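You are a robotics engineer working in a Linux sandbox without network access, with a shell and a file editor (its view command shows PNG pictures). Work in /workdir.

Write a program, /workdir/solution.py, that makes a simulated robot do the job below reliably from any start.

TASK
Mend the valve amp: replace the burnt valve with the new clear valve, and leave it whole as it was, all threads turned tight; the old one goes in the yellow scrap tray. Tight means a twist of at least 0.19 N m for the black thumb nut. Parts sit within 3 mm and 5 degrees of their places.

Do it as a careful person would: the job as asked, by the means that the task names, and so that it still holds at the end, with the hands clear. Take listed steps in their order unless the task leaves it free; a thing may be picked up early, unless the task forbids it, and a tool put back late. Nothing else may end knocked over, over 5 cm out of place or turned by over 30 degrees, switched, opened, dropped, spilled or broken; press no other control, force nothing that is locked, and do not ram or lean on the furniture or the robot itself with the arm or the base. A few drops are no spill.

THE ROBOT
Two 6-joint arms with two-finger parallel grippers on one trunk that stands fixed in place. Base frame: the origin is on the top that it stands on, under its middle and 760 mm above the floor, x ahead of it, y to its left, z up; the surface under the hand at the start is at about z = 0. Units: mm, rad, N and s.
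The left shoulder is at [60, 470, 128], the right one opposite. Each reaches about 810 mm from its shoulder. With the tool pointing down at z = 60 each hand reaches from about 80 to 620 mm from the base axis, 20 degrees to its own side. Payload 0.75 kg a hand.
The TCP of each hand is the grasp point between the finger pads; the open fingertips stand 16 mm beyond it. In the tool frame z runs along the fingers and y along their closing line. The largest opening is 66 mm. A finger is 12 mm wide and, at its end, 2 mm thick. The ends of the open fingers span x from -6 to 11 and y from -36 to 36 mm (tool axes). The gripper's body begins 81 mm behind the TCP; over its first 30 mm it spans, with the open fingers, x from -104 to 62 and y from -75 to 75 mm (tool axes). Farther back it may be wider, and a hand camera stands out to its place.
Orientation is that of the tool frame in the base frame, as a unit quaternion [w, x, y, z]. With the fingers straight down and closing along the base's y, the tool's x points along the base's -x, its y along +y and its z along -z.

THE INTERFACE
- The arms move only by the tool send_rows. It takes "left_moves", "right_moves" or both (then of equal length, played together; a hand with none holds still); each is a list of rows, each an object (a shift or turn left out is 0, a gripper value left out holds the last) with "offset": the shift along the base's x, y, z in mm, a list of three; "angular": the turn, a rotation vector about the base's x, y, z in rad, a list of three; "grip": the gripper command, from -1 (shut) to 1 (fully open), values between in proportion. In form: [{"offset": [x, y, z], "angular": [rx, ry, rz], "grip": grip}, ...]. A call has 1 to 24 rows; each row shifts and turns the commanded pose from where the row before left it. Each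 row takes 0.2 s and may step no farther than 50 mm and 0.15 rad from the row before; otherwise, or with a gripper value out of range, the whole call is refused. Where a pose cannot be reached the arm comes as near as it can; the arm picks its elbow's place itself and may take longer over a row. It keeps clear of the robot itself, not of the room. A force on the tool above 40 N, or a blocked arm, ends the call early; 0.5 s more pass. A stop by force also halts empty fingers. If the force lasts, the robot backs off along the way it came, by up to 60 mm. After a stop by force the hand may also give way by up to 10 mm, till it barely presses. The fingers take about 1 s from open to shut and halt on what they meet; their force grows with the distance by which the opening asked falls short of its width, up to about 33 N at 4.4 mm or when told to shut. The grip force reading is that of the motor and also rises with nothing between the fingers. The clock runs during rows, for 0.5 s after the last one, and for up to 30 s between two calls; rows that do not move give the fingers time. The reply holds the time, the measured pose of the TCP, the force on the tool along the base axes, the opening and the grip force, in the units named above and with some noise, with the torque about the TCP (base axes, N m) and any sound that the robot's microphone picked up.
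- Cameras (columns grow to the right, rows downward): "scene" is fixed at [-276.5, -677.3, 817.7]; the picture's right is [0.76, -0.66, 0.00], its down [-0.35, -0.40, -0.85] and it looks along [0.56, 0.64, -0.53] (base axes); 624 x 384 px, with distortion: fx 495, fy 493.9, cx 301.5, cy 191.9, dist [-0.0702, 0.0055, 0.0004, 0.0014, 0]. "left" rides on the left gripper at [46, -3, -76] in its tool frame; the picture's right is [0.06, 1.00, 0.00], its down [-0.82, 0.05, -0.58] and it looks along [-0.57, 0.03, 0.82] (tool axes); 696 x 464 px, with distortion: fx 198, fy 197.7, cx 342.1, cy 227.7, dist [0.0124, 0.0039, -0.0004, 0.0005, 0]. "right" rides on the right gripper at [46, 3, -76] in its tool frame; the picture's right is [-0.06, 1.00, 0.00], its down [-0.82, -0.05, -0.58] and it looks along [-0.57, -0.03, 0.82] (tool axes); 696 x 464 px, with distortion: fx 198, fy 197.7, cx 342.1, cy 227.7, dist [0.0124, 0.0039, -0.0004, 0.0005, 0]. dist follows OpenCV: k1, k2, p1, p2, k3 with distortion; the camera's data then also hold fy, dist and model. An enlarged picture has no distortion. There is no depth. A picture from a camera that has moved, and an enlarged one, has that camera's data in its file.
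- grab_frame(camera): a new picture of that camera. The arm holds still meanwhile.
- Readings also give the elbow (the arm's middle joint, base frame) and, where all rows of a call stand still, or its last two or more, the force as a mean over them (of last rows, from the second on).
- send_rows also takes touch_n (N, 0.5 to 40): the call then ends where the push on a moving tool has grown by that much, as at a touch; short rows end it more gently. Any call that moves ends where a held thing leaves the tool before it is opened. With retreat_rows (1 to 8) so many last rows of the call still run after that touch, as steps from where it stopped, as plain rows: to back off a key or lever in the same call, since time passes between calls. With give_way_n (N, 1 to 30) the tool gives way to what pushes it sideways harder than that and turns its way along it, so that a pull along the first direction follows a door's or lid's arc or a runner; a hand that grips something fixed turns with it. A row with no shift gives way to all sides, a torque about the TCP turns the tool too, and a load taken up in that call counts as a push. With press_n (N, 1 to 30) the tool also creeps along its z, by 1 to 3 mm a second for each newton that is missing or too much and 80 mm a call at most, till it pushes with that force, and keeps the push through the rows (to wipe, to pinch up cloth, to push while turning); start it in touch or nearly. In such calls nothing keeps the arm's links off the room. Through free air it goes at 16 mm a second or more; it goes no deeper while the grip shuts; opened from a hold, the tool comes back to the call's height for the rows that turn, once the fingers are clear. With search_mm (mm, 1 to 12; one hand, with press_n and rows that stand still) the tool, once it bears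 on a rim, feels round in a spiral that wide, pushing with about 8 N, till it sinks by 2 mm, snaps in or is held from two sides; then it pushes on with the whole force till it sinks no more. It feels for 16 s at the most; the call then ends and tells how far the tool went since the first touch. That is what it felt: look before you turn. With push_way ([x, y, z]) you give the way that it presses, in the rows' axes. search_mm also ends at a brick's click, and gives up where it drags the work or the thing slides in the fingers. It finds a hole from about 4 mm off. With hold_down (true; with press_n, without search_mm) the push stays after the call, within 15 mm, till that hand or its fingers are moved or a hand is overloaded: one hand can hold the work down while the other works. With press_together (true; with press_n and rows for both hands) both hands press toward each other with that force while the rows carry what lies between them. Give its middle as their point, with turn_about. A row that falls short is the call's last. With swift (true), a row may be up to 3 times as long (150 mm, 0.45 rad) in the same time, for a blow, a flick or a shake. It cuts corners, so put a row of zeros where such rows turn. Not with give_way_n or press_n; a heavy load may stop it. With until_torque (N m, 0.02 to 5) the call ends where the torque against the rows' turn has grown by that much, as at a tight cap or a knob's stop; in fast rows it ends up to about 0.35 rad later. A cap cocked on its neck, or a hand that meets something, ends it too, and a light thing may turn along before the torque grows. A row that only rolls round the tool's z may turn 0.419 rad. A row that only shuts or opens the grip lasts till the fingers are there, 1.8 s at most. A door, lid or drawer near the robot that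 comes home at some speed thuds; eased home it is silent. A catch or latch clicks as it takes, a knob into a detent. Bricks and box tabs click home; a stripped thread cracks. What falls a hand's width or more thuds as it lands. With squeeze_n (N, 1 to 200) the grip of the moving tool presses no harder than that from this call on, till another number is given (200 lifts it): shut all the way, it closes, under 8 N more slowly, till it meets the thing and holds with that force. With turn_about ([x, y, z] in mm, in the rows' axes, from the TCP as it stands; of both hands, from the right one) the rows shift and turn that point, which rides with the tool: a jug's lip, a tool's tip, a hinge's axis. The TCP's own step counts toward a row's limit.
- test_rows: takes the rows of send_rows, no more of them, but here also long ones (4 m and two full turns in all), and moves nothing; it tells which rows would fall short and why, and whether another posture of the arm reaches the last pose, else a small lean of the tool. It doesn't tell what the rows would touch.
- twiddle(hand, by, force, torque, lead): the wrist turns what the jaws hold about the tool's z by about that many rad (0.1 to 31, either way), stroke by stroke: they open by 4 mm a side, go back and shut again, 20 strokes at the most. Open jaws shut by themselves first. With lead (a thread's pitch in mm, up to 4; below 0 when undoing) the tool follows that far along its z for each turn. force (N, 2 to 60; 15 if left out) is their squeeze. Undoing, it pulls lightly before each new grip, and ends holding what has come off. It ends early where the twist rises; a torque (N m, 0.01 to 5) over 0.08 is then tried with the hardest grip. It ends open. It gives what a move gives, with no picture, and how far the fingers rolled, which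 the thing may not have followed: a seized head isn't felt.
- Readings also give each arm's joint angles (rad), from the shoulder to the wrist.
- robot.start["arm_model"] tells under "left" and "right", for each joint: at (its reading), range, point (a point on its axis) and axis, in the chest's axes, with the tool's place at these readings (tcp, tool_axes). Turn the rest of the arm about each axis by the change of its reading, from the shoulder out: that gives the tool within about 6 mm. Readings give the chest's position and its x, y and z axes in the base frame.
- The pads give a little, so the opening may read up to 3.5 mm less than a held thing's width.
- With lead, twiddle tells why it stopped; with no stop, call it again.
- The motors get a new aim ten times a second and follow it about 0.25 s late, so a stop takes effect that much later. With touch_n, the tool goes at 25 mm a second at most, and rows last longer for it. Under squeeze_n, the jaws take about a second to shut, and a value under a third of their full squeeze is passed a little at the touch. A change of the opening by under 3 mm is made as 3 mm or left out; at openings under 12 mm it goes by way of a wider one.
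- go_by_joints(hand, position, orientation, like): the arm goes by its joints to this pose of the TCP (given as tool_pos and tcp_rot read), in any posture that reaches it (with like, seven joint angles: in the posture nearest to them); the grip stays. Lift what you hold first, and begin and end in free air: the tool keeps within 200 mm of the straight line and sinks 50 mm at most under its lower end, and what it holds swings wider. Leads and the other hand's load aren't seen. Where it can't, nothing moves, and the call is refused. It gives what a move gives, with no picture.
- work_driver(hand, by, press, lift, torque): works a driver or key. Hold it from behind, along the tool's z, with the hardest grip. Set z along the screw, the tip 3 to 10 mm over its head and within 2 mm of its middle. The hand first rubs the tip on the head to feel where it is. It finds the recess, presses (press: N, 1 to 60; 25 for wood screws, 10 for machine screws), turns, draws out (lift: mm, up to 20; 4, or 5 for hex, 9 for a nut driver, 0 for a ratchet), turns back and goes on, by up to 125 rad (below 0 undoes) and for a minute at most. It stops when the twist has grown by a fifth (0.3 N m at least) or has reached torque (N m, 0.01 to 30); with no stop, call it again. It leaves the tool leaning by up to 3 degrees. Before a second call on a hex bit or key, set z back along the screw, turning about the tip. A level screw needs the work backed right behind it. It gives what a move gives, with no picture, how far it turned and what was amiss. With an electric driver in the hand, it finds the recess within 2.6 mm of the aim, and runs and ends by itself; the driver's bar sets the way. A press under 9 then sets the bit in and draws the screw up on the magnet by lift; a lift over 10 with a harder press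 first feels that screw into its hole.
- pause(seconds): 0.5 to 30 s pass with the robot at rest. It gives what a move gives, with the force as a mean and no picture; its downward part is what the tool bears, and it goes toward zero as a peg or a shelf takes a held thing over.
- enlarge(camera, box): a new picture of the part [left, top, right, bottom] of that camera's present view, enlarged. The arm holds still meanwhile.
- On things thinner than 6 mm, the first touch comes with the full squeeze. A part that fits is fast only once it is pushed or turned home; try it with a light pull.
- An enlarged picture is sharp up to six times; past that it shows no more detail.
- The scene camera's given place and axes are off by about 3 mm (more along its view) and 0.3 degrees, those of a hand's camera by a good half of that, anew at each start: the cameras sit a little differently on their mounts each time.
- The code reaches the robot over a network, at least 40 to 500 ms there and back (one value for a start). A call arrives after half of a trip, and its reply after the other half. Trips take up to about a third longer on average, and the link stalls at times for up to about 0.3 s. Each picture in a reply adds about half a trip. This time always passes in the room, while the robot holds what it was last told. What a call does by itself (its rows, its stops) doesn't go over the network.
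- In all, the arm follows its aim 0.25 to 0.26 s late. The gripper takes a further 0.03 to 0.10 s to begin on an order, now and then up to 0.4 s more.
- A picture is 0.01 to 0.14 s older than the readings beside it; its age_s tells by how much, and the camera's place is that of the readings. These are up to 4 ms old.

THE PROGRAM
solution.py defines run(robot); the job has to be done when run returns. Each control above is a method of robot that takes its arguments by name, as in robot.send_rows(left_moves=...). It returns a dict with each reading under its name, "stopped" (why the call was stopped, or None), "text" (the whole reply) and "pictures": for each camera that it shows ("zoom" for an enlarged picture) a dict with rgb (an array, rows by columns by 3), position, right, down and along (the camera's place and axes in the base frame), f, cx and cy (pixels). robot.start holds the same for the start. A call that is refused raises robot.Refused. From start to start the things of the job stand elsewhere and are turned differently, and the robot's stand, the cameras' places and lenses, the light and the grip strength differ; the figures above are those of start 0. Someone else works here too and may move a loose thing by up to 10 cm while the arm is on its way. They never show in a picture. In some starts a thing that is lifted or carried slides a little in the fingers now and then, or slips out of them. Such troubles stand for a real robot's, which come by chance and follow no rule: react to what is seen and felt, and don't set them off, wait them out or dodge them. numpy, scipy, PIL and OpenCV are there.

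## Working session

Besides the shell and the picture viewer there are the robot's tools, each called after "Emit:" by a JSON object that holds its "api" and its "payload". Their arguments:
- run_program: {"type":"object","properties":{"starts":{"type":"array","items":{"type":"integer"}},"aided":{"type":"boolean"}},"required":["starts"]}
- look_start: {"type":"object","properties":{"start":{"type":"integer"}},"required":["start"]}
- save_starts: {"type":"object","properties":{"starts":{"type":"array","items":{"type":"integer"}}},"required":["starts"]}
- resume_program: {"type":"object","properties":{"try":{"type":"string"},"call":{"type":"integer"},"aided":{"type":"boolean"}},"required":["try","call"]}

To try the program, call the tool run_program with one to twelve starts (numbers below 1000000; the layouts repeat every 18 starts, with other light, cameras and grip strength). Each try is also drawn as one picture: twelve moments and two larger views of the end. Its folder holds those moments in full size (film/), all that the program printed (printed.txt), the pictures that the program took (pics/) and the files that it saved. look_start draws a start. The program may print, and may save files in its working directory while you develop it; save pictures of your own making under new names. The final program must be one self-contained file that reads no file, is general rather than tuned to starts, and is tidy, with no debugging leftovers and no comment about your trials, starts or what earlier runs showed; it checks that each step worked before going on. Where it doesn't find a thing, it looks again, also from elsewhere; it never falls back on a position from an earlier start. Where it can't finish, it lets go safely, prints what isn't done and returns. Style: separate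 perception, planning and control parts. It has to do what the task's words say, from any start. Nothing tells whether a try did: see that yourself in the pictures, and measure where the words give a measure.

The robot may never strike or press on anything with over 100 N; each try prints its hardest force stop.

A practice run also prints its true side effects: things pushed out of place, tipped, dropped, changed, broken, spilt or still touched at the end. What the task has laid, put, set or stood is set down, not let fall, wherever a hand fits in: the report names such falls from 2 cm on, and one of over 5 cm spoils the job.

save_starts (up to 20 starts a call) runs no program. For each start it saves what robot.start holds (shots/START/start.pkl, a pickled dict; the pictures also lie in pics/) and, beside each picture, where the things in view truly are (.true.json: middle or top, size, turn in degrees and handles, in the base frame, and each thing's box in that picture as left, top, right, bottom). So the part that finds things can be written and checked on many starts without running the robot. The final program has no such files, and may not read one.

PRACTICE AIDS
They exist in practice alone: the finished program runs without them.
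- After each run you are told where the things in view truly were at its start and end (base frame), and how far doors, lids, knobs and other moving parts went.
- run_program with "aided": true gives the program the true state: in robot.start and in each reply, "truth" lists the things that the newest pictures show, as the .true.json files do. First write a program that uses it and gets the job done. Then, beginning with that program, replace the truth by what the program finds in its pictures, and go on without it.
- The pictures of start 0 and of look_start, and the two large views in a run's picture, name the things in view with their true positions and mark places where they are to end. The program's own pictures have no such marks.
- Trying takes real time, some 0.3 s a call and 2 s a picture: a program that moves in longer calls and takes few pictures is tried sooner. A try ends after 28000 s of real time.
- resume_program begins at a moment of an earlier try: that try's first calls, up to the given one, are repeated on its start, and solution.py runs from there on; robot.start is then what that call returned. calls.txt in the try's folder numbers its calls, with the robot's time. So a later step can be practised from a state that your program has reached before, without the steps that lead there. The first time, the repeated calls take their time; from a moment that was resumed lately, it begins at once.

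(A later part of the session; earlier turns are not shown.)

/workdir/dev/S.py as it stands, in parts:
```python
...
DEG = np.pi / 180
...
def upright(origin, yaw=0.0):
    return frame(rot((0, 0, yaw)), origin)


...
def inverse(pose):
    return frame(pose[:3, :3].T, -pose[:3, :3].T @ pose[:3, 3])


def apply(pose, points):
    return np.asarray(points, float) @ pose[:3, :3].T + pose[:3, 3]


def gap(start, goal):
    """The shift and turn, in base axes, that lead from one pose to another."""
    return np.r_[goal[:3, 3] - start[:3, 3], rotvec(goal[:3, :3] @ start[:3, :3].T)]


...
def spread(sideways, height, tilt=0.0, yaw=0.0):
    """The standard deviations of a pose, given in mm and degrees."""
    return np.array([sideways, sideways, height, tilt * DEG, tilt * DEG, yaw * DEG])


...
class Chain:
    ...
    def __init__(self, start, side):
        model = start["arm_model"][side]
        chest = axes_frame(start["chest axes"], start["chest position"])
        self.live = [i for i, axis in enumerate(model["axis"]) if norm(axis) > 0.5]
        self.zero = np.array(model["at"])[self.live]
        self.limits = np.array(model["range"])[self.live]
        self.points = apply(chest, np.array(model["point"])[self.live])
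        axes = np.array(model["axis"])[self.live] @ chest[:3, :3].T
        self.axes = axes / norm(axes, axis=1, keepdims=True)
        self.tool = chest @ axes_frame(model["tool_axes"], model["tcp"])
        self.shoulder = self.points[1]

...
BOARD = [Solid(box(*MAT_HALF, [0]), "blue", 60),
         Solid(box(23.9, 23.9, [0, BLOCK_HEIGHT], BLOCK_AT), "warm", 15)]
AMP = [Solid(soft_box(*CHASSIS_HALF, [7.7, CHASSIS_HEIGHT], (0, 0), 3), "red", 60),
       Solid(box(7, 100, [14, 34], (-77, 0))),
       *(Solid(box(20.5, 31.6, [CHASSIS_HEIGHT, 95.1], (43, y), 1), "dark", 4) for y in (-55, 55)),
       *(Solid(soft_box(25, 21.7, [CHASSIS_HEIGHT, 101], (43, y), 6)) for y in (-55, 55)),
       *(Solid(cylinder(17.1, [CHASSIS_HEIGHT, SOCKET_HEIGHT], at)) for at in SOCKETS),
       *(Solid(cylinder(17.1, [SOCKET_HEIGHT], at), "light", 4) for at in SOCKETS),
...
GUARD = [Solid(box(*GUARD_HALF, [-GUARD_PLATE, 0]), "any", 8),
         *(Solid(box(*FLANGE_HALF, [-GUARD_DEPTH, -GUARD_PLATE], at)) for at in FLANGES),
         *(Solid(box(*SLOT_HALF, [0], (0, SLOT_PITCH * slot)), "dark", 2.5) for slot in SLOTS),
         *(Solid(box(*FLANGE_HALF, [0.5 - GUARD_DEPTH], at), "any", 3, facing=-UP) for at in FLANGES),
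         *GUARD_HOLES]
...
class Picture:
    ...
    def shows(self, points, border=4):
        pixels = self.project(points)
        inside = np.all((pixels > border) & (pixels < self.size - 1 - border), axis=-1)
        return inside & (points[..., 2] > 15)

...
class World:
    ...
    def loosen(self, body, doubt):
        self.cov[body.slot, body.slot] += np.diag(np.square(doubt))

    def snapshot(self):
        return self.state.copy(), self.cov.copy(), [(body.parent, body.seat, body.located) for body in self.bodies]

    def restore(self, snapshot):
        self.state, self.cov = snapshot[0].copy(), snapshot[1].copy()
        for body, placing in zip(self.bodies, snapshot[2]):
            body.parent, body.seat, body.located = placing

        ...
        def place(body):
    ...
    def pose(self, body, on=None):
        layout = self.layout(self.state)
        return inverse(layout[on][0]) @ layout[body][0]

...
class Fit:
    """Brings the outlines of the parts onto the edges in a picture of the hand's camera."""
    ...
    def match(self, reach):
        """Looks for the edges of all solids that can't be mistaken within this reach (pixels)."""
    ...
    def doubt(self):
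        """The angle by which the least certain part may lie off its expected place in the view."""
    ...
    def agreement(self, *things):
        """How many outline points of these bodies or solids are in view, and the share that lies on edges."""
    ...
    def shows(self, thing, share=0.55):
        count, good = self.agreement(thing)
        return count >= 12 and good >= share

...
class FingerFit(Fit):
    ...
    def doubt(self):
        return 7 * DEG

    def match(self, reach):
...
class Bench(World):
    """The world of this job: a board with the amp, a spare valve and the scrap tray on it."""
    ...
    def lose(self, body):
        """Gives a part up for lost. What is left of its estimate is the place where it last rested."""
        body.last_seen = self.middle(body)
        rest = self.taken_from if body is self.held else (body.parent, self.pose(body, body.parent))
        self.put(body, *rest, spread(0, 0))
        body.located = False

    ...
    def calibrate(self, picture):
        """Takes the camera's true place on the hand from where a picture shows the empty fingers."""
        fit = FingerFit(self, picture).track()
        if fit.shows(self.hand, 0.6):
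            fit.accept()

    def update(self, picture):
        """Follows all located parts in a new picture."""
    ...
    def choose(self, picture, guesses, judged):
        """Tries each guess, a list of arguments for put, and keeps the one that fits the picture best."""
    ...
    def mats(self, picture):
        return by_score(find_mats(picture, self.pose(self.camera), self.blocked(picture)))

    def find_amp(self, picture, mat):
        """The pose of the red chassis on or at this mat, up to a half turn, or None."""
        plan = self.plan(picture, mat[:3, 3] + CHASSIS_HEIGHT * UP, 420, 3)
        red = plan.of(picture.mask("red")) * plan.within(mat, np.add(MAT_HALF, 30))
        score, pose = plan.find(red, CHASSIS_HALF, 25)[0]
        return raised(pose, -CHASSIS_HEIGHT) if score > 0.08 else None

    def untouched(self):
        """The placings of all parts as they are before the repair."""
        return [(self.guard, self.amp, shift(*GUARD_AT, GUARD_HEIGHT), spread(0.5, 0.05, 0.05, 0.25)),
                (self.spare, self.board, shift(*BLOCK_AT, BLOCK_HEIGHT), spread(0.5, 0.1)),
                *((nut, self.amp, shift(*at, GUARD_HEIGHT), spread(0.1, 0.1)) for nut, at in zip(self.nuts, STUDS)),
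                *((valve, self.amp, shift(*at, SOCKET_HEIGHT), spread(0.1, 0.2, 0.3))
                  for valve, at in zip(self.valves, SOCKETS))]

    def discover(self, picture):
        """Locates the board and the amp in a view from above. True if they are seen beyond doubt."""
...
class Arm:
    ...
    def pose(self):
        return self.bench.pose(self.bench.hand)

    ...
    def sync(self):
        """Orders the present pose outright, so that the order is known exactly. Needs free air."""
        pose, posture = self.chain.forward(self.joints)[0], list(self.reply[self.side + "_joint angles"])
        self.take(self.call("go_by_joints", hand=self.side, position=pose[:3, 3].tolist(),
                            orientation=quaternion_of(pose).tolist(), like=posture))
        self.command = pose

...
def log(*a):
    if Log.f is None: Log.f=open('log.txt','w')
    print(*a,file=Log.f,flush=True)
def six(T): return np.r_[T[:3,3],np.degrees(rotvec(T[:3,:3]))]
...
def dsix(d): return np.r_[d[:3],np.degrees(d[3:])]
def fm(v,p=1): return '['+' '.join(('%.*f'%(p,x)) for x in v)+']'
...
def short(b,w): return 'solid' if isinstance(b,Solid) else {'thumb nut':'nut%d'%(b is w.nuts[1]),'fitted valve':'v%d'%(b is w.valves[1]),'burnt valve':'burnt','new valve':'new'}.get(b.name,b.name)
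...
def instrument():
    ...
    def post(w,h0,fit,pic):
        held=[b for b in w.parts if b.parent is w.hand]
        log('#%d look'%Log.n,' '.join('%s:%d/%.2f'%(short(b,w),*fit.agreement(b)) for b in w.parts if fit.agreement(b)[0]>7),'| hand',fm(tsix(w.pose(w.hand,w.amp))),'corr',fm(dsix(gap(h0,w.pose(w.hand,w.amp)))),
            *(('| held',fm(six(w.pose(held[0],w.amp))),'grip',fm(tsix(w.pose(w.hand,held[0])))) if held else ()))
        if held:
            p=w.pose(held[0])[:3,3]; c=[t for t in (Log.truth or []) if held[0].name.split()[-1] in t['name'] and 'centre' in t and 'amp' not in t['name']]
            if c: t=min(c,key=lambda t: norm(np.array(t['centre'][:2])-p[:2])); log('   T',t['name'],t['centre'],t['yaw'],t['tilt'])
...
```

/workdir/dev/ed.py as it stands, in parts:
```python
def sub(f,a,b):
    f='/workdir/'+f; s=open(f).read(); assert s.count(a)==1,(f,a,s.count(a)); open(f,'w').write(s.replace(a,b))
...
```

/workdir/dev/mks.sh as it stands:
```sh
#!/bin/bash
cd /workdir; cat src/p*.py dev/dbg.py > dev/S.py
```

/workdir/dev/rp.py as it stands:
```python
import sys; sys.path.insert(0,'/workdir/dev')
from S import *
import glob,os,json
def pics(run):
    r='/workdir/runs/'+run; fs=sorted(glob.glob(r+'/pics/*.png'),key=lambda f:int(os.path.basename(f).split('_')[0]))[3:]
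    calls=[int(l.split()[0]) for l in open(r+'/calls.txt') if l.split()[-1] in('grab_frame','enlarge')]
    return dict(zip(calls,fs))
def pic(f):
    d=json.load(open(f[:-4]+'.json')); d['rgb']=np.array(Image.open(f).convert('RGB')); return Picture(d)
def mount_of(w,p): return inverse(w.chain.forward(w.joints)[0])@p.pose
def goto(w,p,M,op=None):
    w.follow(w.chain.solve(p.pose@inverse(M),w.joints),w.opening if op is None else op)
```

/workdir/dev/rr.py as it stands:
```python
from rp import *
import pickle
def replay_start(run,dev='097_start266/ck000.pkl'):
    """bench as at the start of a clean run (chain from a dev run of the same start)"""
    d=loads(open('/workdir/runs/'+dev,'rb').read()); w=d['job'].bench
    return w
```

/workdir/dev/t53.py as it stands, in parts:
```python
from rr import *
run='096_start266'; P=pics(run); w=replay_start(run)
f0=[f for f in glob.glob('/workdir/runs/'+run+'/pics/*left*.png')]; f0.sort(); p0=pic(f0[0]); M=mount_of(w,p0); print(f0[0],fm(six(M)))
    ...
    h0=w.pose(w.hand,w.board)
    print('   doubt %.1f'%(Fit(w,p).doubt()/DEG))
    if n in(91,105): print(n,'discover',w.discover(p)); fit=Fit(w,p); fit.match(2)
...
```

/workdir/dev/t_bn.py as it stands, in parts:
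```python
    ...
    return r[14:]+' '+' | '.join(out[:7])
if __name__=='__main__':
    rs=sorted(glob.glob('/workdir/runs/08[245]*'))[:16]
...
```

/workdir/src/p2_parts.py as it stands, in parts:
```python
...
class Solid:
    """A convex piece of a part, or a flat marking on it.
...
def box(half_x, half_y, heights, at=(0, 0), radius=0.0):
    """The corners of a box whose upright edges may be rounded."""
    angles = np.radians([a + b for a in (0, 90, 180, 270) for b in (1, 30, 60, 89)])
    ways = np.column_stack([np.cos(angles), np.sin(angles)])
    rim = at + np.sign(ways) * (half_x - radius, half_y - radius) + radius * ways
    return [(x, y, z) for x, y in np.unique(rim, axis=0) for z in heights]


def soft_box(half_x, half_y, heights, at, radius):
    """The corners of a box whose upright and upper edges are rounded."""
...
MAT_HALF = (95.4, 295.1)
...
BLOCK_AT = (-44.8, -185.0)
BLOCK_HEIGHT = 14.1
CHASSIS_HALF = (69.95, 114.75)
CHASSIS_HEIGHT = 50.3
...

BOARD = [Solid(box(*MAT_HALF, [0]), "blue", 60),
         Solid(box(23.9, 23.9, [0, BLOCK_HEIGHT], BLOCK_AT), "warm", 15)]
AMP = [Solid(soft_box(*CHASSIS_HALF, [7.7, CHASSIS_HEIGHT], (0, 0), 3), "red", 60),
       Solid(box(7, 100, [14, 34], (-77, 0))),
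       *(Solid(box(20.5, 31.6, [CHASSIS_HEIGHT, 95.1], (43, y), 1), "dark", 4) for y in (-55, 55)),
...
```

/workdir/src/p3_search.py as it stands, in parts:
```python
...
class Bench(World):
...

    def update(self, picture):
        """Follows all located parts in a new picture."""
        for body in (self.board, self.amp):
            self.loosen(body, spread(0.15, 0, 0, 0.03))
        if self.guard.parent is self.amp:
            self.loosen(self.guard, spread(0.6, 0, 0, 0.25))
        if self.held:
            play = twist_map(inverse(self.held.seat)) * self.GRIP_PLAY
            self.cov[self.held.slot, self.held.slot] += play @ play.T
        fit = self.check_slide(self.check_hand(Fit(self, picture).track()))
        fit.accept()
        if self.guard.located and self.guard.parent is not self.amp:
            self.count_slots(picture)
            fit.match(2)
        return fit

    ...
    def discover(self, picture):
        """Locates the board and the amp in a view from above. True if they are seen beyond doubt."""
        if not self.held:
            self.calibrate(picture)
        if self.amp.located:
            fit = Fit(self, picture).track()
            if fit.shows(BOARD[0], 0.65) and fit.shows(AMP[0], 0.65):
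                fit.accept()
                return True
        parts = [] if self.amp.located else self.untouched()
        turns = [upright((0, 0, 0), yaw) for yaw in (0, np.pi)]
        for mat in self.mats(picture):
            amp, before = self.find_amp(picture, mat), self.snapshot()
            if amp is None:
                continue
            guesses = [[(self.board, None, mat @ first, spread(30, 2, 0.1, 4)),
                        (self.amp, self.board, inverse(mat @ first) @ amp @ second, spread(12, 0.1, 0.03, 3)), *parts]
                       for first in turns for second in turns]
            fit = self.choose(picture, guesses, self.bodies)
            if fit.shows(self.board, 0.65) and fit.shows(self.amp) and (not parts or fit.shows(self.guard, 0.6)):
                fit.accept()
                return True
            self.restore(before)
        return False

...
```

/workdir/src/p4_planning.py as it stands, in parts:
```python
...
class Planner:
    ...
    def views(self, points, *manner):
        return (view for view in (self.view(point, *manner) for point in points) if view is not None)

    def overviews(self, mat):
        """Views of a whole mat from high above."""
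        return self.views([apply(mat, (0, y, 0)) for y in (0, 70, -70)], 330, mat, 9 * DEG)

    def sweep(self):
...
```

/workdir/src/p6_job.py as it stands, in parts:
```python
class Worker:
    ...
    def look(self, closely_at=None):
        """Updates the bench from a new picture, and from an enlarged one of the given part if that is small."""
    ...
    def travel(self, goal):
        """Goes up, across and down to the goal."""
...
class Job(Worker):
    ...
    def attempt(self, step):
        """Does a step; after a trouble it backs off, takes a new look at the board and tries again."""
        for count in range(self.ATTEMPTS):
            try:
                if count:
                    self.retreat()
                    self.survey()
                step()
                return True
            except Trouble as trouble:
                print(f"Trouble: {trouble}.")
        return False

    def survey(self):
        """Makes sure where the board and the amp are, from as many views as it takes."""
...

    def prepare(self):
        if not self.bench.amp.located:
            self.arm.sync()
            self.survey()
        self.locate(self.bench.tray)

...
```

View /workdir/v/n.png

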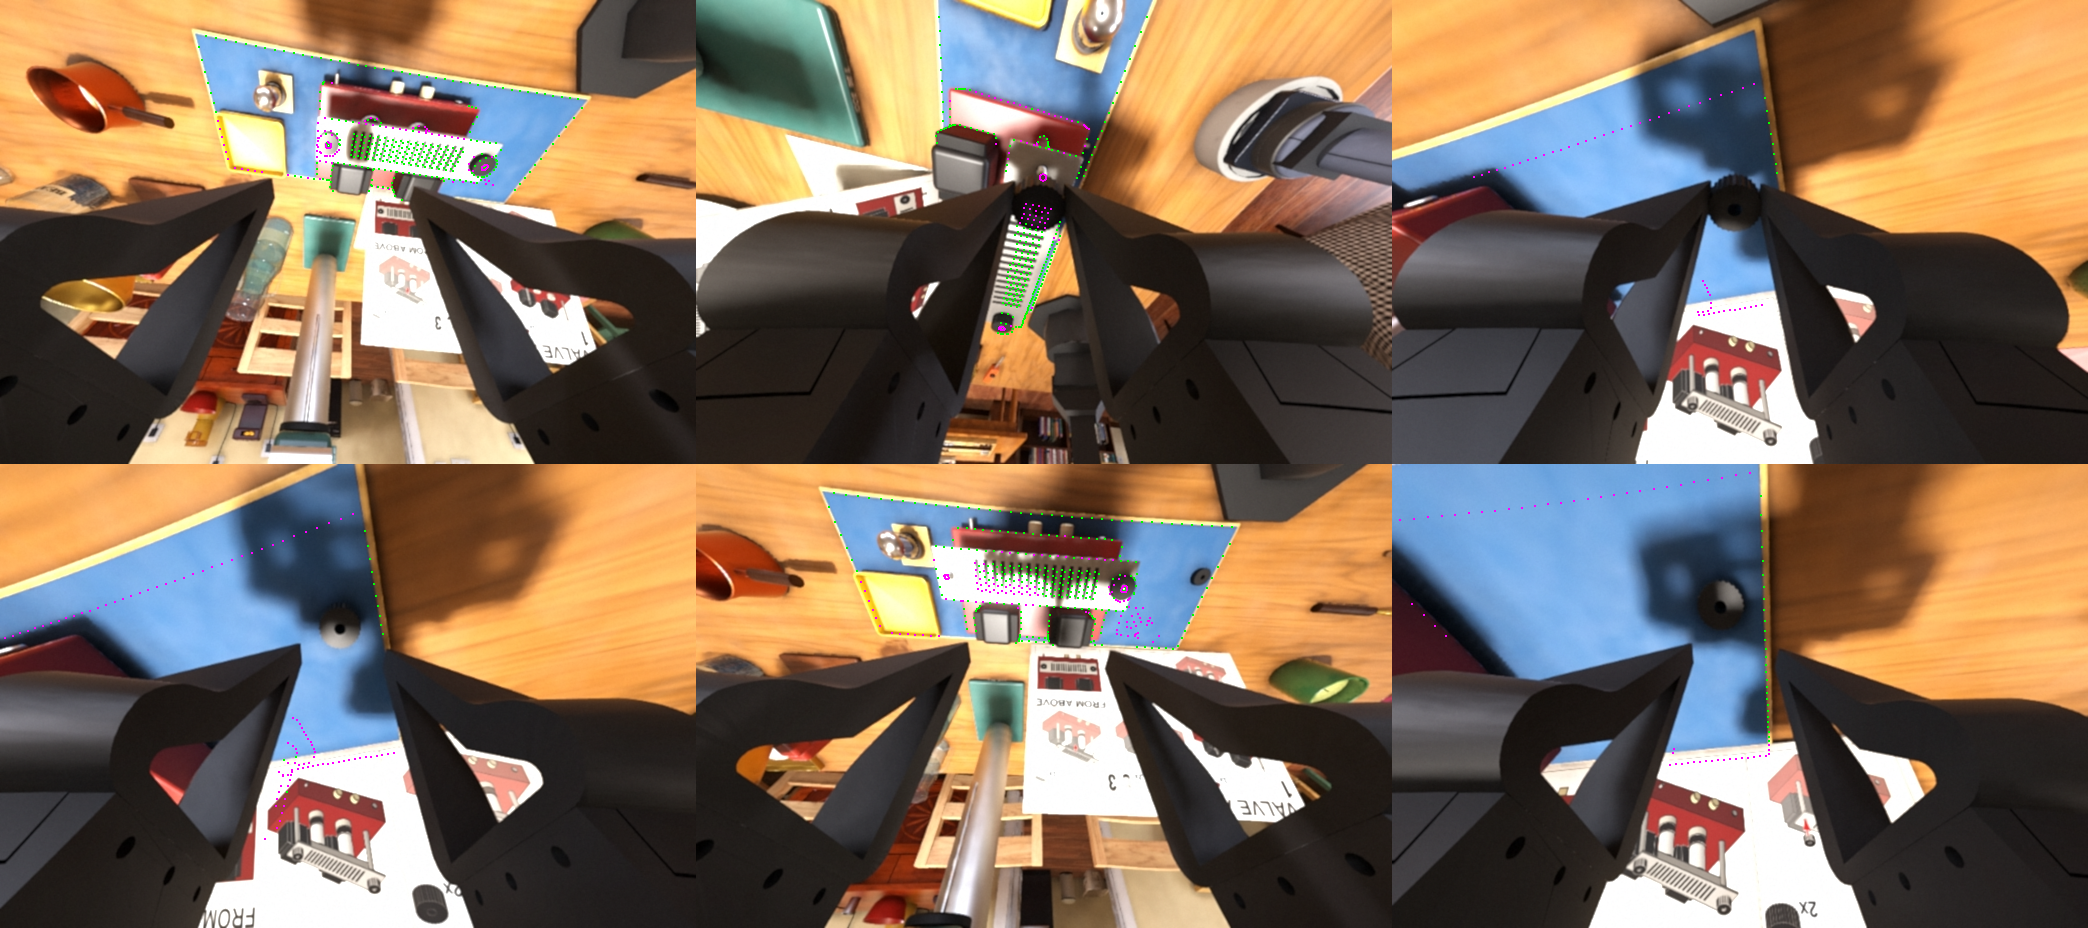

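```bash
cd /workdir && cat > dev/t54.py <<'E'
import re,glob,numpy as np
rows=[]
for f in sorted(glob.glob('/workdir/runs/0[5-9]*/log.txt')):
    step=None
    for l in open(f):
        if l.startswith('== STEP'): step=l.split()[2]
        m=re.match(r'#(\d+) look (.*?)\| hand (\[.*?\]) corr \[(.*?)\]',l)
        if m:
            d={a:(int(b),float(c)) for a,b,c in re.findall(r'(\w+):(\d+)/([\d.]+)',m[2])}
            n=sum(d[k][0] for k in('board','amp') if k in d); g=sum(d[k][0]*d[k][1] for k in('board','amp') if k in d)
            c=np.array(m[4].split(),float)
            rows.append((f.split('/')[-2],m[1],step,n,g/max(n,1),np.linalg.norm(c[:3]),m[3],m[2]))
print(len(rows))
a=np.array([(r[3],r[4],r[5]) for r in rows])
print(np.histogram(a[a[:,0]>20,1],np.arange(0,1.01,0.1))[0], 'few',(a[:,0]<=20).sum())
print(np.histogram(a[:,2],[0,1,2,3,5,8,12,20,99])[0])
for r in rows:
    if (r[3]>20 and r[4]<0.45) or r[5]>9: print(*r[:4],'%.2f %.1f'%r[4:6],*r[6:])
E
python dev/t54.py | cut -c1-200 | head -70
```

```text
3969
[   0    0    1    4   13   26  109  633 1411 1585] few 187
[3852   66   16   14   12    7    2    0]
053_start115 220 6 43 0.37 0.2 [34.9 -222.0 186.0 -18.2 -8.1 -66.0] board:43/0.37 burnt:68/0.79 
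057_start105 7 0 149 0.87 10.9 [-134.8 -139.5 277.0 0.2 -0.4 -0.2] board:89/0.96 amp:60/0.73 guard:68/0.78 nut0:34/0.50 v0:8/0.50 new:25/0.76 
057_start106 200 6 43 0.37 0.0 [36.1 -224.4 184.4 -18.0 -7.7 -66.0] board:43/0.37 burnt:44/0.86 
065_start215 20 1 169 0.24 1.3 [-48.8 -100.7 159.2 1.2 1.6 129.9] board:47/0.74 amp:122/0.05 guard:54/0.41 nut0:45/0.13 new:42/0.38 
067_start222 10 1 112 0.96 10.7 [-14.0 -93.3 192.9 -0.0 -0.0 -74.5] board:31/1.00 amp:81/0.95 guard:140/0.99 nut0:54/0.80 new:10/0.80 
067_start222 203 5 45 0.44 0.2 [36.8 -220.9 180.5 -17.2 -8.1 -65.4] board:45/0.44 burnt:49/0.84 
069_start229 214 5 45 0.42 0.2 [37.3 -220.8 182.5 -17.4 -7.9 -66.0] board:45/0.42 burnt:47/0.81 
069_start231 10 1 111 0.93 9.8 [-13.5 -97.7 192.3 0.4 -0.1 -75.0] board:31/0.97 amp:80/0.91 guard:133/1.00 nut0:55/0.82 new:15/0.73 
080_start105 7 0 149 0.89 13.4 [-130.9 -136.9 277.5 -0.0 -0.6 -0.5] board:88/0.95 amp:61/0.80 guard:70/0.77 nut0:34/0.50 new:25/0.72 
080_start106 438 3 62 0.42 0.5 [-12.5 184.5 17.0 0.6 0.1 0.2] board:29/0.28 amp:33/0.55 guard:453/0.98 nut0:51/0.20 
085_start118 404 7 48 0.44 0.2 [35.8 -222.1 179.0 -17.5 -7.4 -66.1] board:48/0.44 burnt:46/0.76 
085_start119 197 5 44 0.39 0.5 [34.7 -223.8 185.3 -17.7 -7.7 -66.7] board:44/0.39 burnt:49/0.88 
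085_start123 7 0 148 0.87 9.1 [-136.6 -136.3 278.3 0.1 -0.1 -0.1] board:88/0.93 amp:60/0.78 guard:76/0.87 nut0:34/0.50 v0:12/0.50 new:25/0.80 
095_start247 212 5 43 0.37 0.3 [38.1 -221.0 185.3 -17.4 -8.0 -65.9] board:43/0.37 burnt:52/0.81 
095_start250 196 5 43 0.44 0.1 [37.5 -221.1 189.4 -18.1 -7.8 -65.6] board:43/0.44 burnt:51/0.80 
095_start258 10 1 115 0.95 10.5 [-15.5 -93.4 191.4 -0.0 0.0 -74.0] board:31/0.97 amp:84/0.94 guard:142/0.99 nut0:56/0.89 new:14/0.71 
097_start266 81 1 59 1.00 12.9 [-32.7 267.4 55.8 -0.9 -0.7 -18.3] board:59/1.00 nut0:44/0.89 
```

```bash
cd /workdir/dev && cat > t55.py <<'E'
from rr import *
run='096_start266'; P=pics(run); w=replay_start(run)
p0=pic('/workdir/runs/'+run+'/pics/000_left.png'); M=mount_of(w,p0)
out=[]
def rep(n,fit,h0=None):
    print(n,' '.join('%s:%d/%.2f'%(short(b,w),*fit.agreement(b)) for b in w.parts if fit.agreement(b)[0]>7),'G0 %d/%.2f'%fit.agreement(GUARD[0]),'board',fm(six(w.pose(w.board))),'J',fm(np.degrees(w.state[:6])),'sd',fm(np.degrees(np.sqrt(np.diag(w.cov)[:6]))), 'corr',None if h0 is None else fm(dsix(gap(h0,w.pose(w.hand,w.board)))))
sh=Fit.shows
Fit.shows=lambda s,t,share=0.55: sh(s,t,0.2 if t is w.guard else share)
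p=pic(P[4]); goto(w,p,M,66); print(w.discover(p))
for n in (4,6,8,10,12,18,22,26,71,75,81,91,97,105,110):
    p=pic(P[n]); goto(w,p,M,{71:23,75:23,91:66,92:66,105:66,106:66}.get(n,66 if n<14 else 40 if n<25 or n>75 else 50))
    if n==71: w.lose(w.nuts[0])
    h0=w.pose(w.hand,w.board)
    d=Fit(w,p).doubt()/DEG
    fit=w.update(p); print('doubt %.1f'%d,end=' ')
    rep(n,fit,h0)
E
python t55.py
```

```text
True
doubt 1.2 4 board:90/0.83 amp:98/0.89 guard:208/0.61 nut0:34/0.47 nut1:34/0.38 new:19/0.74 G0 58/0.59 board [270.7 147.7 11.3 0.0 0.0 -5.2] J [0.2 0.1 0.1 -0.1 -1.5 -0.4] sd [1.4 0.9 1.2 0.5 0.6 2.5] corr [-0.2 0.2 0.0 -0.0 -0.0 -0.0]
doubt 1.2 6 board:82/0.88 amp:74/0.97 guard:208/0.41 nut0:32/0.34 nut1:33/0.36 new:22/0.77 G0 58/0.66 board [269.6 147.6 11.2 0.0 0.0 -3.8] J [0.3 0.1 0.1 -0.1 -1.5 1.1] sd [1.4 0.8 1.0 0.4 0.6 1.8] corr [0.9 0.3 0.0 -0.0 -0.1 0.0]
doubt 1.3 8 board:98/0.84 amp:98/0.95 guard:212/0.33 nut0:32/0.53 nut1:34/0.24 new:15/0.60 G0 62/0.58 board [269.2 146.2 11.1 -0.0 0.0 -1.7] J [0.6 0.5 -0.3 -0.1 -1.5 3.4] sd [1.3 0.6 0.8 0.4 0.6 1.0] corr [3.2 -0.4 0.5 -0.2 -0.0 -0.0]
doubt 1.2 10 board:79/0.91 amp:74/0.97 guard:207/0.47 nut0:35/0.43 nut1:34/0.41 new:21/0.67 G0 57/0.63 board [269.0 146.2 11.1 -0.0 0.0 -1.5] J [0.6 0.5 -0.3 -0.0 -1.5 3.6] sd [1.3 0.6 0.8 0.4 0.5 0.9] corr [-0.1 0.2 -0.0 0.1 0.1 0.0]
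doubt 1.2 12 board:96/0.78 amp:75/0.81 guard:214/0.89 nut0:35/0.29 nut1:34/0.53 new:17/0.71 G0 64/0.64 board [268.9 145.7 11.3 -0.0 0.0 -1.2] J [0.7 0.6 -0.5 -0.0 -1.3 3.9] sd [1.3 0.5 0.7 0.3 0.5 0.6] corr [-0.9 0.5 -0.3 0.1 0.0 -0.0]
doubt 1.6 18 board:47/0.57 amp:62/0.94 guard:175/0.93 nut0:59/0.61 G0 54/0.96 board [269.2 144.8 10.7 -0.0 0.0 -1.3] J [0.7 0.6 -0.4 -0.0 -1.5 3.9] sd [1.3 0.4 0.6 0.3 0.4 0.5] corr [0.1 0.7 -0.4 -0.0 -0.2 0.3]
doubt 1.2 22 board:40/0.70 amp:60/0.95 guard:177/0.97 nut0:77/0.73 G0 52/0.92 board [269.0 144.7 10.6 -0.0 0.0 -1.3] J [0.7 0.6 -0.4 0.0 -1.6 4.0] sd [1.3 0.4 0.5 0.3 0.4 0.5] corr [0.0 0.2 0.2 -0.1 -0.1 0.2]
doubt 1.5 26 board:58/0.69 amp:115/0.86 guard:128/0.92 nut0:77/0.81 new:46/0.52 G0 67/0.85 board [268.8 144.6 10.6 -0.0 0.0 -1.4] J [0.6 0.6 -0.4 0.1 -1.6 3.9] sd [1.3 0.4 0.5 0.2 0.3 0.5] corr [0.7 0.1 -0.1 0.0 0.1 0.2]
doubt 1.2 71 board:66/0.94 amp:94/0.62 guard:185/0.81 nut1:26/0.50 new:29/0.59 G0 62/0.81 board [268.8 144.7 10.7 -0.0 0.0 -1.4] J [0.6 0.6 -0.4 0.1 -1.5 4.0] sd [1.3 0.4 0.5 0.2 0.3 0.5] corr [-0.0 -0.2 0.0 0.0 0.0 0.1]
doubt 2.1 75 board:60/0.82 G0 0/0.00 board [267.2 145.9 11.7 -0.0 0.1 -0.8] J [0.6 0.4 -0.4 0.2 -1.4 4.5] sd [1.3 0.3 0.4 0.2 0.3 0.3] corr [3.6 -1.3 -0.6 -0.2 -0.1 0.2]
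doubt 1.2 81 board:66/1.00 G0 0/0.00 board [266.4 147.2 12.0 -0.0 0.1 -0.7] J [0.6 0.2 -0.2 0.3 -1.3 4.5] sd [1.3 0.3 0.4 0.2 0.3 0.3] corr [0.1 -1.5 -0.5 -0.2 -0.2 0.0]
doubt 1.2 91 board:89/0.84 amp:98/0.82 guard:210/0.71 nut1:34/0.41 new:21/0.62 G0 60/0.55 board [266.4 147.2 12.0 -0.0 0.1 -0.7] J [0.6 0.2 -0.1 0.3 -1.3 4.5] sd [1.3 0.2 0.4 0.2 0.3 0.3] corr [0.1 0.0 0.2 0.0 -0.1 -0.1]
doubt 1.6 97 board:44/1.00 G0 0/0.00 board [266.2 147.4 12.0 -0.0 0.1 -0.7] J [0.5 0.2 -0.2 0.3 -1.3 4.6] sd [1.3 0.2 0.3 0.2 0.3 0.3] corr [0.4 -0.8 0.3 -0.2 -0.1 0.2]
doubt 1.2 105 board:80/0.90 amp:99/0.80 guard:210/0.74 nut1:34/0.38 new:19/0.68 G0 60/0.62 board [266.2 147.5 12.0 -0.0 0.1 -0.7] J [0.5 0.2 -0.2 0.3 -1.3 4.6] sd [1.3 0.2 0.3 0.2 0.3 0.3] corr [-0.1 0.0 0.0 0.1 -0.1 -0.1]
doubt 1.5 110 board:45/1.00 G0 0/0.00 board [266.1 147.5 12.1 -0.1 0.1 -0.7] J [0.5 0.2 -0.2 0.4 -1.2 4.6] sd [1.3 0.2 0.3 0.1 0.3 0.3] corr [0.3 -0.5 0.2 -0.1 -0.1 0.2]
```

```bash
cd /workdir/dev && nproc && cat > t56.py <<'E'
from rr import *
from multiprocessing import Pool
def cases():
    seen={}
    for r in sorted(glob.glob('/workdir/runs/0[3-9]*_start*')):
        run=os.path.basename(r)
        try: P=pics(run)
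        except Exception: continue
        if not os.path.exists(r+'/pics/000_left.png'): continue
        ns=[]
        for n in sorted(P)[:6]:
            if 'left' not in P[n] or n>14: break
            if json.load(open(P[n][:-4]+'.json'))['position'][2]<380: break
            if ns and n==ns[-1]+1: break
            ns.append(n)
        if ns and (len(ns)>=len(seen.get(run.split('_')[1],(0,[]))[1]) and not run.startswith('097')): seen[run.split('_')[1]]=(run,ns)
    return [(run,n) for run,ns in seen.values() for n in ns]
def load(run,n):
    w=replay_start(run); p0=pic('/workdir/runs/'+run+'/pics/000_left.png')
    R=np.array([[0.06,1,0],[-0.82,0.05,-0.58],[-0.57,0.03,0.82]]).T
    M=w.camera.seat
    w=Bench(w.chain,M); goto(w,p0,M,66); w.calibrate(p0)
    p=pic(pics(run)[n]); goto(w,p,M,66); return w,p
def one(c):
    w,p=load(*c); w.calibrate(p)
    parts=w.untouched(); turns=[upright((0,0,0),y) for y in(0,np.pi)]; res={}
    for mat in w.mats(p)[:1]:
        amp=w.find_amp(p,mat)
        if amp is None: continue
        for a in turns:
            for b in turns:
                s=w.snapshot()
                fit=w.choose(p,[[(w.board,None,mat@a,spread(30,2,0.1,4)),(w.amp,w.board,inverse(mat@a)@amp@b,spread(12,0.1,0.03,3)),*parts]],w.bodies)
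                key=(int((mat@a)[0,0]<0),int((amp@b)[0,0]<0))
                res[key]=[fit.agreement(*t) for t in([BOARD[0]],[BOARD[1]],[w.spare],[AMP[0]],AMP[1:],[GUARD[0]],GUARD[1:],w.nuts+w.valves)]
                w.restore(s)
    return c,res
if __name__=='__main__':
    cs=cases(); print(len(cs))
    with Pool(4) as pool: R=pool.map(one,cs)
    pickle.dump(R,open('disc.pkl','wb'))
E
export OMP_NUM_THREADS=1 OPENBLAS_NUM_THREADS=1; time python t56.py
cat > t57.py <<'E'
import pickle,numpy as np
np.set_printoptions(precision=2,suppress=True,linewidth=170)
R=[(c,r) for c,r in pickle.load(open('disc.pkl','rb'))]
print([c for c,r in R if not r]); R=[(c,r) for c,r in R if r]
A={k:np.array([r[k] for c,r in R]) for k in R[0][1]}
names='mat block spare chassis amprest guard0 slots nutsv'.split()
for k in sorted(A):
    print(k)
    for i,n in enumerate(names): print('  ',n,'count',np.percentile(A[k][:,i,0],[0,5,50,100]),'share',np.percentile(A[k][:,i,1],[0,2,5,50,95,100]))
S={k:a[...,0]*(a[...,1]-0.4) for k,a in A.items()}
for sel in([0,1,2,3,4,5,6,7],[0,1,2,3,4],[0,1,2,3,4,5,7],[1,2,4,5,7]):
    for k in((1,0),(0,1)):
        m=S[0,0][:,sel].sum(1)-S[k][:,sel].sum(1); o=np.argsort(m)[:4]; print(sel,k,m[o],[R[i][0] for i in o[:2]])
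E
python t57.py
```

```text
2
107
[]
(0, 0)
   mat count [51. 69. 73. 94.] share [0.76 0.78 0.82 0.9  0.94 1.  ]
   block count [ 0.  8.  9. 15.] share [0.   0.52 0.67 0.89 1.   1.  ]
   spare count [ 0.  17.3 20.  23. ] share [0.   0.4  0.43 0.7  0.85 0.91]
   chassis count [18. 21. 37. 44.] share [0.13 0.76 0.81 0.95 1.   1.  ]
   amprest count [39.  51.3 57.  64. ] share [0.15 0.81 0.87 0.97 1.   1.  ]
   guard0 count [21. 56. 58. 64.] share [0.19 0.48 0.57 0.93 1.   1.  ]
   slots count [ 60. 150. 150. 150.] share [0.07 0.29 0.4  0.97 1.   1.  ]
   nutsv count [38.  65.3 68.  73. ] share [0.11 0.33 0.38 0.54 0.64 0.69]
(0, 1)
   mat count [57.  61.3 66.  92. ] share [0.72 0.76 0.79 0.9  0.93 1.  ]
   block count [ 0.  9. 10. 15.] share [0.   0.3  0.35 0.7  0.9  1.  ]
   spare count [ 0.  18.3 20.  23. ] share [0.   0.14 0.19 0.6  0.81 0.91]
   chassis count [18.  26.3 36.  47. ] share [0.06 0.32 0.39 0.61 0.69 0.73]
   amprest count [29. 47. 61. 75.] share [0.02 0.03 0.05 0.14 0.24 0.34]
   guard0 count [ 7. 47. 49. 56.] share [0.29 0.41 0.47 0.6  0.73 0.88]
   slots count [  0. 126. 150. 150.] share [0.   0.05 0.05 0.14 0.2  0.23]
   nutsv count [11. 20. 47. 77.] share [0.   0.   0.   0.07 0.17 0.21]
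(1, 0)
   mat count [51. 67. 73. 94.] share [0.57 0.81 0.83 0.9  0.94 1.  ]
   block count [ 2.   5.3 10.  13. ] share [0.  0.  0.  0.  0.  0.5]
   spare count [ 3. 11. 19. 22.] share [0.   0.   0.   0.   0.   0.05]
   chassis count [18. 21. 37. 44.] share [0.13 0.74 0.81 0.95 1.   1.  ]
   amprest count [39.  51.3 57.  64. ] share [0.15 0.85 0.87 0.97 1.   1.  ]
   guard0 count [21. 56. 58. 64.] share [0.19 0.5  0.56 0.93 1.   1.  ]
   slots count [ 60. 150. 150. 150.] share [0.08 0.29 0.41 0.97 1.   1.  ]
   nutsv count [39.  65.3 68.  74. ] share [0.08 0.34 0.37 0.54 0.65 0.72]
(1, 1)
   mat count [57. 61. 66. 93.] share [0.59 0.75 0.8  0.9  0.94 1.  ]
   block count [ 4.  4.  7. 13.] share [0.  0.  0.  0.  0.  0.2]
   spare count [ 5. 11. 19. 22.] share [0.   0.   0.   0.   0.   0.06]
   chassis count [20.  26.3 36.  47. ] share [0.05 0.36 0.4  0.64 0.69 0.75]
   amprest count [30. 47. 61. 74.] share [0.01 0.03 0.05 0.14 0.26 0.32]
   guard0 count [ 7.  46.3 49.  56. ] share [0.29 0.41 0.47 0.61 0.73 0.86]
   slots count [  0. 126. 150. 150.] share [0.   0.02 0.05 0.13 0.19 0.21]
   nutsv count [10. 19. 46. 77.] share [0.   0.   0.02 0.07 0.14 0.23]
[0, 1, 2, 3, 4, 5, 6, 7] (1, 0) [-4.2  6.8  8.4 11.4] [('096_start266', 12), ('083_start240', 4)]
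[0, 1, 2, 3, 4, 5, 6, 7] (0, 1) [-45.2 105.2 112.  117.8] [('083_start240', 4), ('096_start266', 10)]
[0, 1, 2, 3, 4] (1, 0) [-2.6  6.4 12.  13. ] [('096_start266', 12), ('083_start240', 4)]
[0, 1, 2, 3, 4] (0, 1) [-12.8  29.6  32.6  37.6] [('083_start240', 4), ('091_start248', 8)]
[0, 1, 2, 3, 4, 5, 7] (1, 0) [-4.2  7.8 11.4 13.2] [('096_start266', 12), ('083_start240', 4)]
[0, 1, 2, 3, 4, 5, 7] (0, 1) [-25.2  66.4  70.6  72.4] [('083_start240', 4), ('096_start259', 4)]
[1, 2, 4, 5, 7] (1, 0) [ 1.8  7.8  9.8 13.2] [('096_start266', 12), ('083_start240', 4)]
[1, 2, 4, 5, 7] (0, 1) [-20.4  56.   57.4  62.6] [('083_start240', 4), ('064_start215', 4)]
real	1m10.656s
user	2m15.926s
sys	0m2.213s
```

```bash
cd /workdir/dev && cat ed.py && grep -n "BOARD\[\|AMP\[\|GUARD\[" ../src/*.py && python - <<'E'
from ed import *
f='/workdir/src/p3_search.py'
sub(f,'''            guesses = [[(self.board, None, mat @ first, spread(30, 2, 0.1, 4)),
                        (self.amp, self.board, inverse(mat @ first) @ amp @ second, spread(12, 0.1, 0.03, 3)), *parts]
                       for first in turns for second in turns]
            fit = self.choose(picture, guesses, self.bodies)
            if fit.shows(self.board, 0.65) and fit.shows(self.amp) and (not parts or fit.shows(self.guard, 0.6)):
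''','''            boards = [mat @ turn for turn in turns if parts or (inverse(self.pose(self.board)) @ mat @ turn)[0, 0] >= 0]
            guesses = [[(self.board, None, board, spread(30, 2, 0.1, 4)),
                        (self.amp, self.board, inverse(board) @ amp @ turn, spread(12, 0.1, 0.03, 3)), *parts]
                       for board in boards for turn in turns]
            fit = self.choose(picture, guesses, [self.amp, BLOCK, self.spare])
            right_way_round = not parts or fit.agreement(BLOCK, self.spare)[1] > 0.3
            if fit.shows(MAT, 0.65) and fit.shows(self.amp) and right_way_round:
''')
sub(f,"if fit.shows(BOARD[0], 0.65) and fit.shows(AMP[0], 0.65):","if fit.shows(MAT, 0.65) and fit.shows(CHASSIS, 0.65):")
sub(f,'''    def update(self, picture):
''','''    def doubt_readings(self):
        """Lets the next pictures overrule what was learnt of the arm's reading errors and the board's place."""
        self.cov[:6, :6] += np.diag(self.JOINT_ERROR / 2) ** 2
        self.loosen(self.board, spread(8, 1, 0, 2))

    def update(self, picture):
''')
f='/workdir/src/p2_parts.py'
sub(f,'''BOARD = [Solid(box(*MAT_HALF, [0]), "blue", 60),
         Solid(box(23.9, 23.9, [0, BLOCK_HEIGHT], BLOCK_AT), "warm", 15)]
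AMP = [Solid(soft_box(*CHASSIS_HALF, [7.7, CHASSIS_HEIGHT], (0, 0), 3), "red", 60),
''','''MAT = Solid(box(*MAT_HALF, [0]), "blue", 60)
BLOCK = Solid(box(23.9, 23.9, [0, BLOCK_HEIGHT], BLOCK_AT), "warm", 15)
BOARD = [MAT, BLOCK]
CHASSIS = Solid(soft_box(*CHASSIS_HALF, [7.7, CHASSIS_HEIGHT], (0, 0), 3), "red", 60)
AMP = [CHASSIS,
''')
f='/workdir/src/p4_planning.py'
sub(f,'''    def overviews(self, mat):
        """Views of a whole mat from high above."""
        return self.views([apply(mat, (0, y, 0)) for y in (0, 70, -70)], 330, mat, 9 * DEG)
''','''    def overviews(self, mat, places=(0, 70, -70)):
        """Views of a whole mat from high above these places along it."""
        return self.views([apply(mat, (0, y, 0)) for y in places], 330, mat, 9 * DEG)
''')
f='/workdir/src/p6_job.py'
sub(f,'''                    self.survey()
                step()
''','''                    self.survey()
                if count > 1:
                    self.take_bearings()
                step()
''')
sub(f,'''    def prepare(self):
        if not self.bench.amp.located:
            self.arm.sync()
            self.survey()
''','''    def take_bearings(self):
        """Looks at the board from over either end, which tells the arm's reading errors from the board's own turn."""
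        self.bench.doubt_readings()
        for view in self.planner.overviews(self.bench.pose(self.bench.board), (120, -100)):
            self.travel(view)
            self.look()

    def prepare(self):
        if not self.bench.amp.located:
            self.arm.sync()
            self.survey()
        self.take_bearings()
''')
E
bash mks.sh
cat > t58.py <<'E'
from rr import *
run='096_start266'; P=pics(run); w=replay_start(run)
p0=pic('/workdir/runs/'+run+'/pics/000_left.png'); M=mount_of(w,p0)
def rep(n,fit,h0=None):
    print(n,' '.join('%s:%d/%.2f'%(short(b,w),*fit.agreement(b)) for b in w.parts[:2] if fit.agreement(b)[0]>7),'board',fm(six(w.pose(w.board))),'J',fm(np.degrees(w.state[:6])),'sd',fm(np.degrees(np.sqrt(np.diag(w.cov)[:6]))), 'corr',None if h0 is None else fm(dsix(gap(h0,w.pose(w.hand,w.board)))))
for n in (4,6,8,10,12):
    s=w.snapshot(); p=pic(P[n]); goto(w,p,M,66); print(n,w.discover(p),fm(six(w.pose(w.board))))
    if n<12: w.restore(s)
for n in (13,18,22,26,33,39,45,71,75,81,83,91,92,97,99,105,0,8,12,97,110):
    if n==0: w.doubt_readings(); continue
    p=pic(P[n]); goto(w,p,M,{71:23,75:23,91:66,92:66,105:66,106:66}.get(n,66 if n<14 else 40 if n<25 or n>75 else 50))
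    if n==71: w.lose(w.nuts[0])
    h0=w.pose(w.hand,w.board)
    d=Fit(w,p).doubt()/DEG
    fit=w.update(p)
    if n>70 or n<13: print('doubt %.1f'%d,end=' '); rep(n,fit,h0)
E
python t58.py
```

```text
def sub(f,a,b):
    f='/workdir/'+f; s=open(f).read(); assert s.count(a)==1,(f,a,s.count(a)); open(f,'w').write(s.replace(a,b))
def between(f,a,b,new):
    f='/workdir/'+f; s=open(f).read(); i=s.index(a); j=s.index(b,i) if b else len(s); open(f,'w').write(s[:i]+new+s[j:])
../src/p3_search.py:311:            if fit.shows(BOARD[0], 0.65) and fit.shows(AMP[0], 0.65):
../src/p3_search.py:423:            return fit.shows(GUARD[0], 0.65) and fit.agreement(*GUARD_HOLES)[1] > 0.6
4 False [0.0 0.0 0.0 0.0 0.0 0.0]
6 False [0.0 0.0 0.0 0.0 0.0 0.0]
8 False [0.0 0.0 0.0 0.0 0.0 0.0]
10 False [0.0 0.0 0.0 0.0 0.0 0.0]
12 True [275.5 151.7 11.3 0.0 0.0 -3.6]
doubt 1.2 71 board:68/0.90 amp:94/0.62 board [274.8 148.4 11.4 0.0 0.0 -2.6] J [-0.1 0.3 0.0 0.1 -1.6 2.0] sd [1.3 0.7 0.9 0.2 0.4 1.5] corr [0.0 -0.3 -0.1 0.0 0.1 0.1]
doubt 5.8 75 board:52/0.15 board [274.7 149.5 11.8 0.0 0.0 -2.8] J [-0.1 0.0 0.3 0.1 -1.6 1.8] sd [1.3 0.4 0.6 0.2 0.4 1.5] corr [-1.9 -0.9 -0.9 -0.0 0.0 0.1]
doubt 4.9 81 board:72/0.14 board [273.5 150.2 11.8 0.0 0.0 -2.3] J [-0.1 -0.1 0.5 0.1 -1.6 2.4] sd [1.3 0.4 0.6 0.2 0.4 1.3] corr [3.0 -0.3 -0.4 -0.1 0.0 0.1]
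doubt 4.5 83 board:66/1.00 board [263.8 146.5 11.3 -0.0 0.1 -1.0] J [0.9 0.2 0.1 0.3 -1.5 4.6] sd [1.1 0.3 0.4 0.2 0.4 0.3] corr [16.3 0.1 1.8 -0.4 -0.3 0.1]
doubt 1.3 91 board:89/0.85 amp:98/0.83 board [263.7 146.5 11.3 -0.0 0.1 -1.0] J [0.9 0.2 0.1 0.3 -1.4 4.6] sd [1.1 0.3 0.4 0.2 0.3 0.3] corr [-0.1 0.1 0.3 0.1 -0.0 -0.1]
doubt 1.2 92 board:89/0.85 amp:98/0.83 board [263.7 146.5 11.4 -0.0 0.1 -1.0] J [0.9 0.2 0.1 0.3 -1.4 4.6] sd [1.1 0.3 0.4 0.2 0.3 0.3] corr [-0.1 0.0 0.1 -0.0 -0.0 -0.0]
doubt 1.6 97 board:44/1.00 board [263.8 146.5 11.3 -0.0 0.1 -1.0] J [0.9 0.2 -0.0 0.4 -1.4 4.6] sd [1.1 0.2 0.4 0.2 0.3 0.3] corr [0.6 -0.4 0.5 -0.2 -0.1 0.2]
doubt 1.2 99 board:44/1.00 board [263.8 146.6 11.3 -0.0 0.1 -1.0] J [0.9 0.3 -0.0 0.4 -1.4 4.6] sd [1.1 0.2 0.4 0.2 0.3 0.3] corr [0.0 -0.0 0.0 0.0 0.0 0.0]
doubt 1.2 105 board:80/0.90 amp:99/0.82 board [263.8 146.5 11.4 -0.0 0.1 -1.0] J [0.9 0.3 -0.0 0.4 -1.3 4.6] sd [1.1 0.2 0.4 0.2 0.3 0.3] corr [-0.2 0.1 0.0 0.1 -0.1 -0.1]Traceback (most recent call last):
  File "<stdin>", line 3, in <module>
  File "/workdir/dev/ed.py", line 2, in sub
    f='/workdir/'+f; s=open(f).read(); assert s.count(a)==1,(f,a,s.count(a)); open(f,'w').write(s.replace(a,b))
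                       ~~~~^^^
FileNotFoundError: [Errno 2] No such file or directory: '/workdir//workdir/src/p3_search.py'
Traceback (most recent call last):
  File "/workdir/dev/t58.py", line 10, in <module>
    if n==0: w.doubt_readings(); continue
             ^^^^^^^^^^^^^^^^
AttributeError: 'Bench' object has no attribute 'doubt_readings'
```

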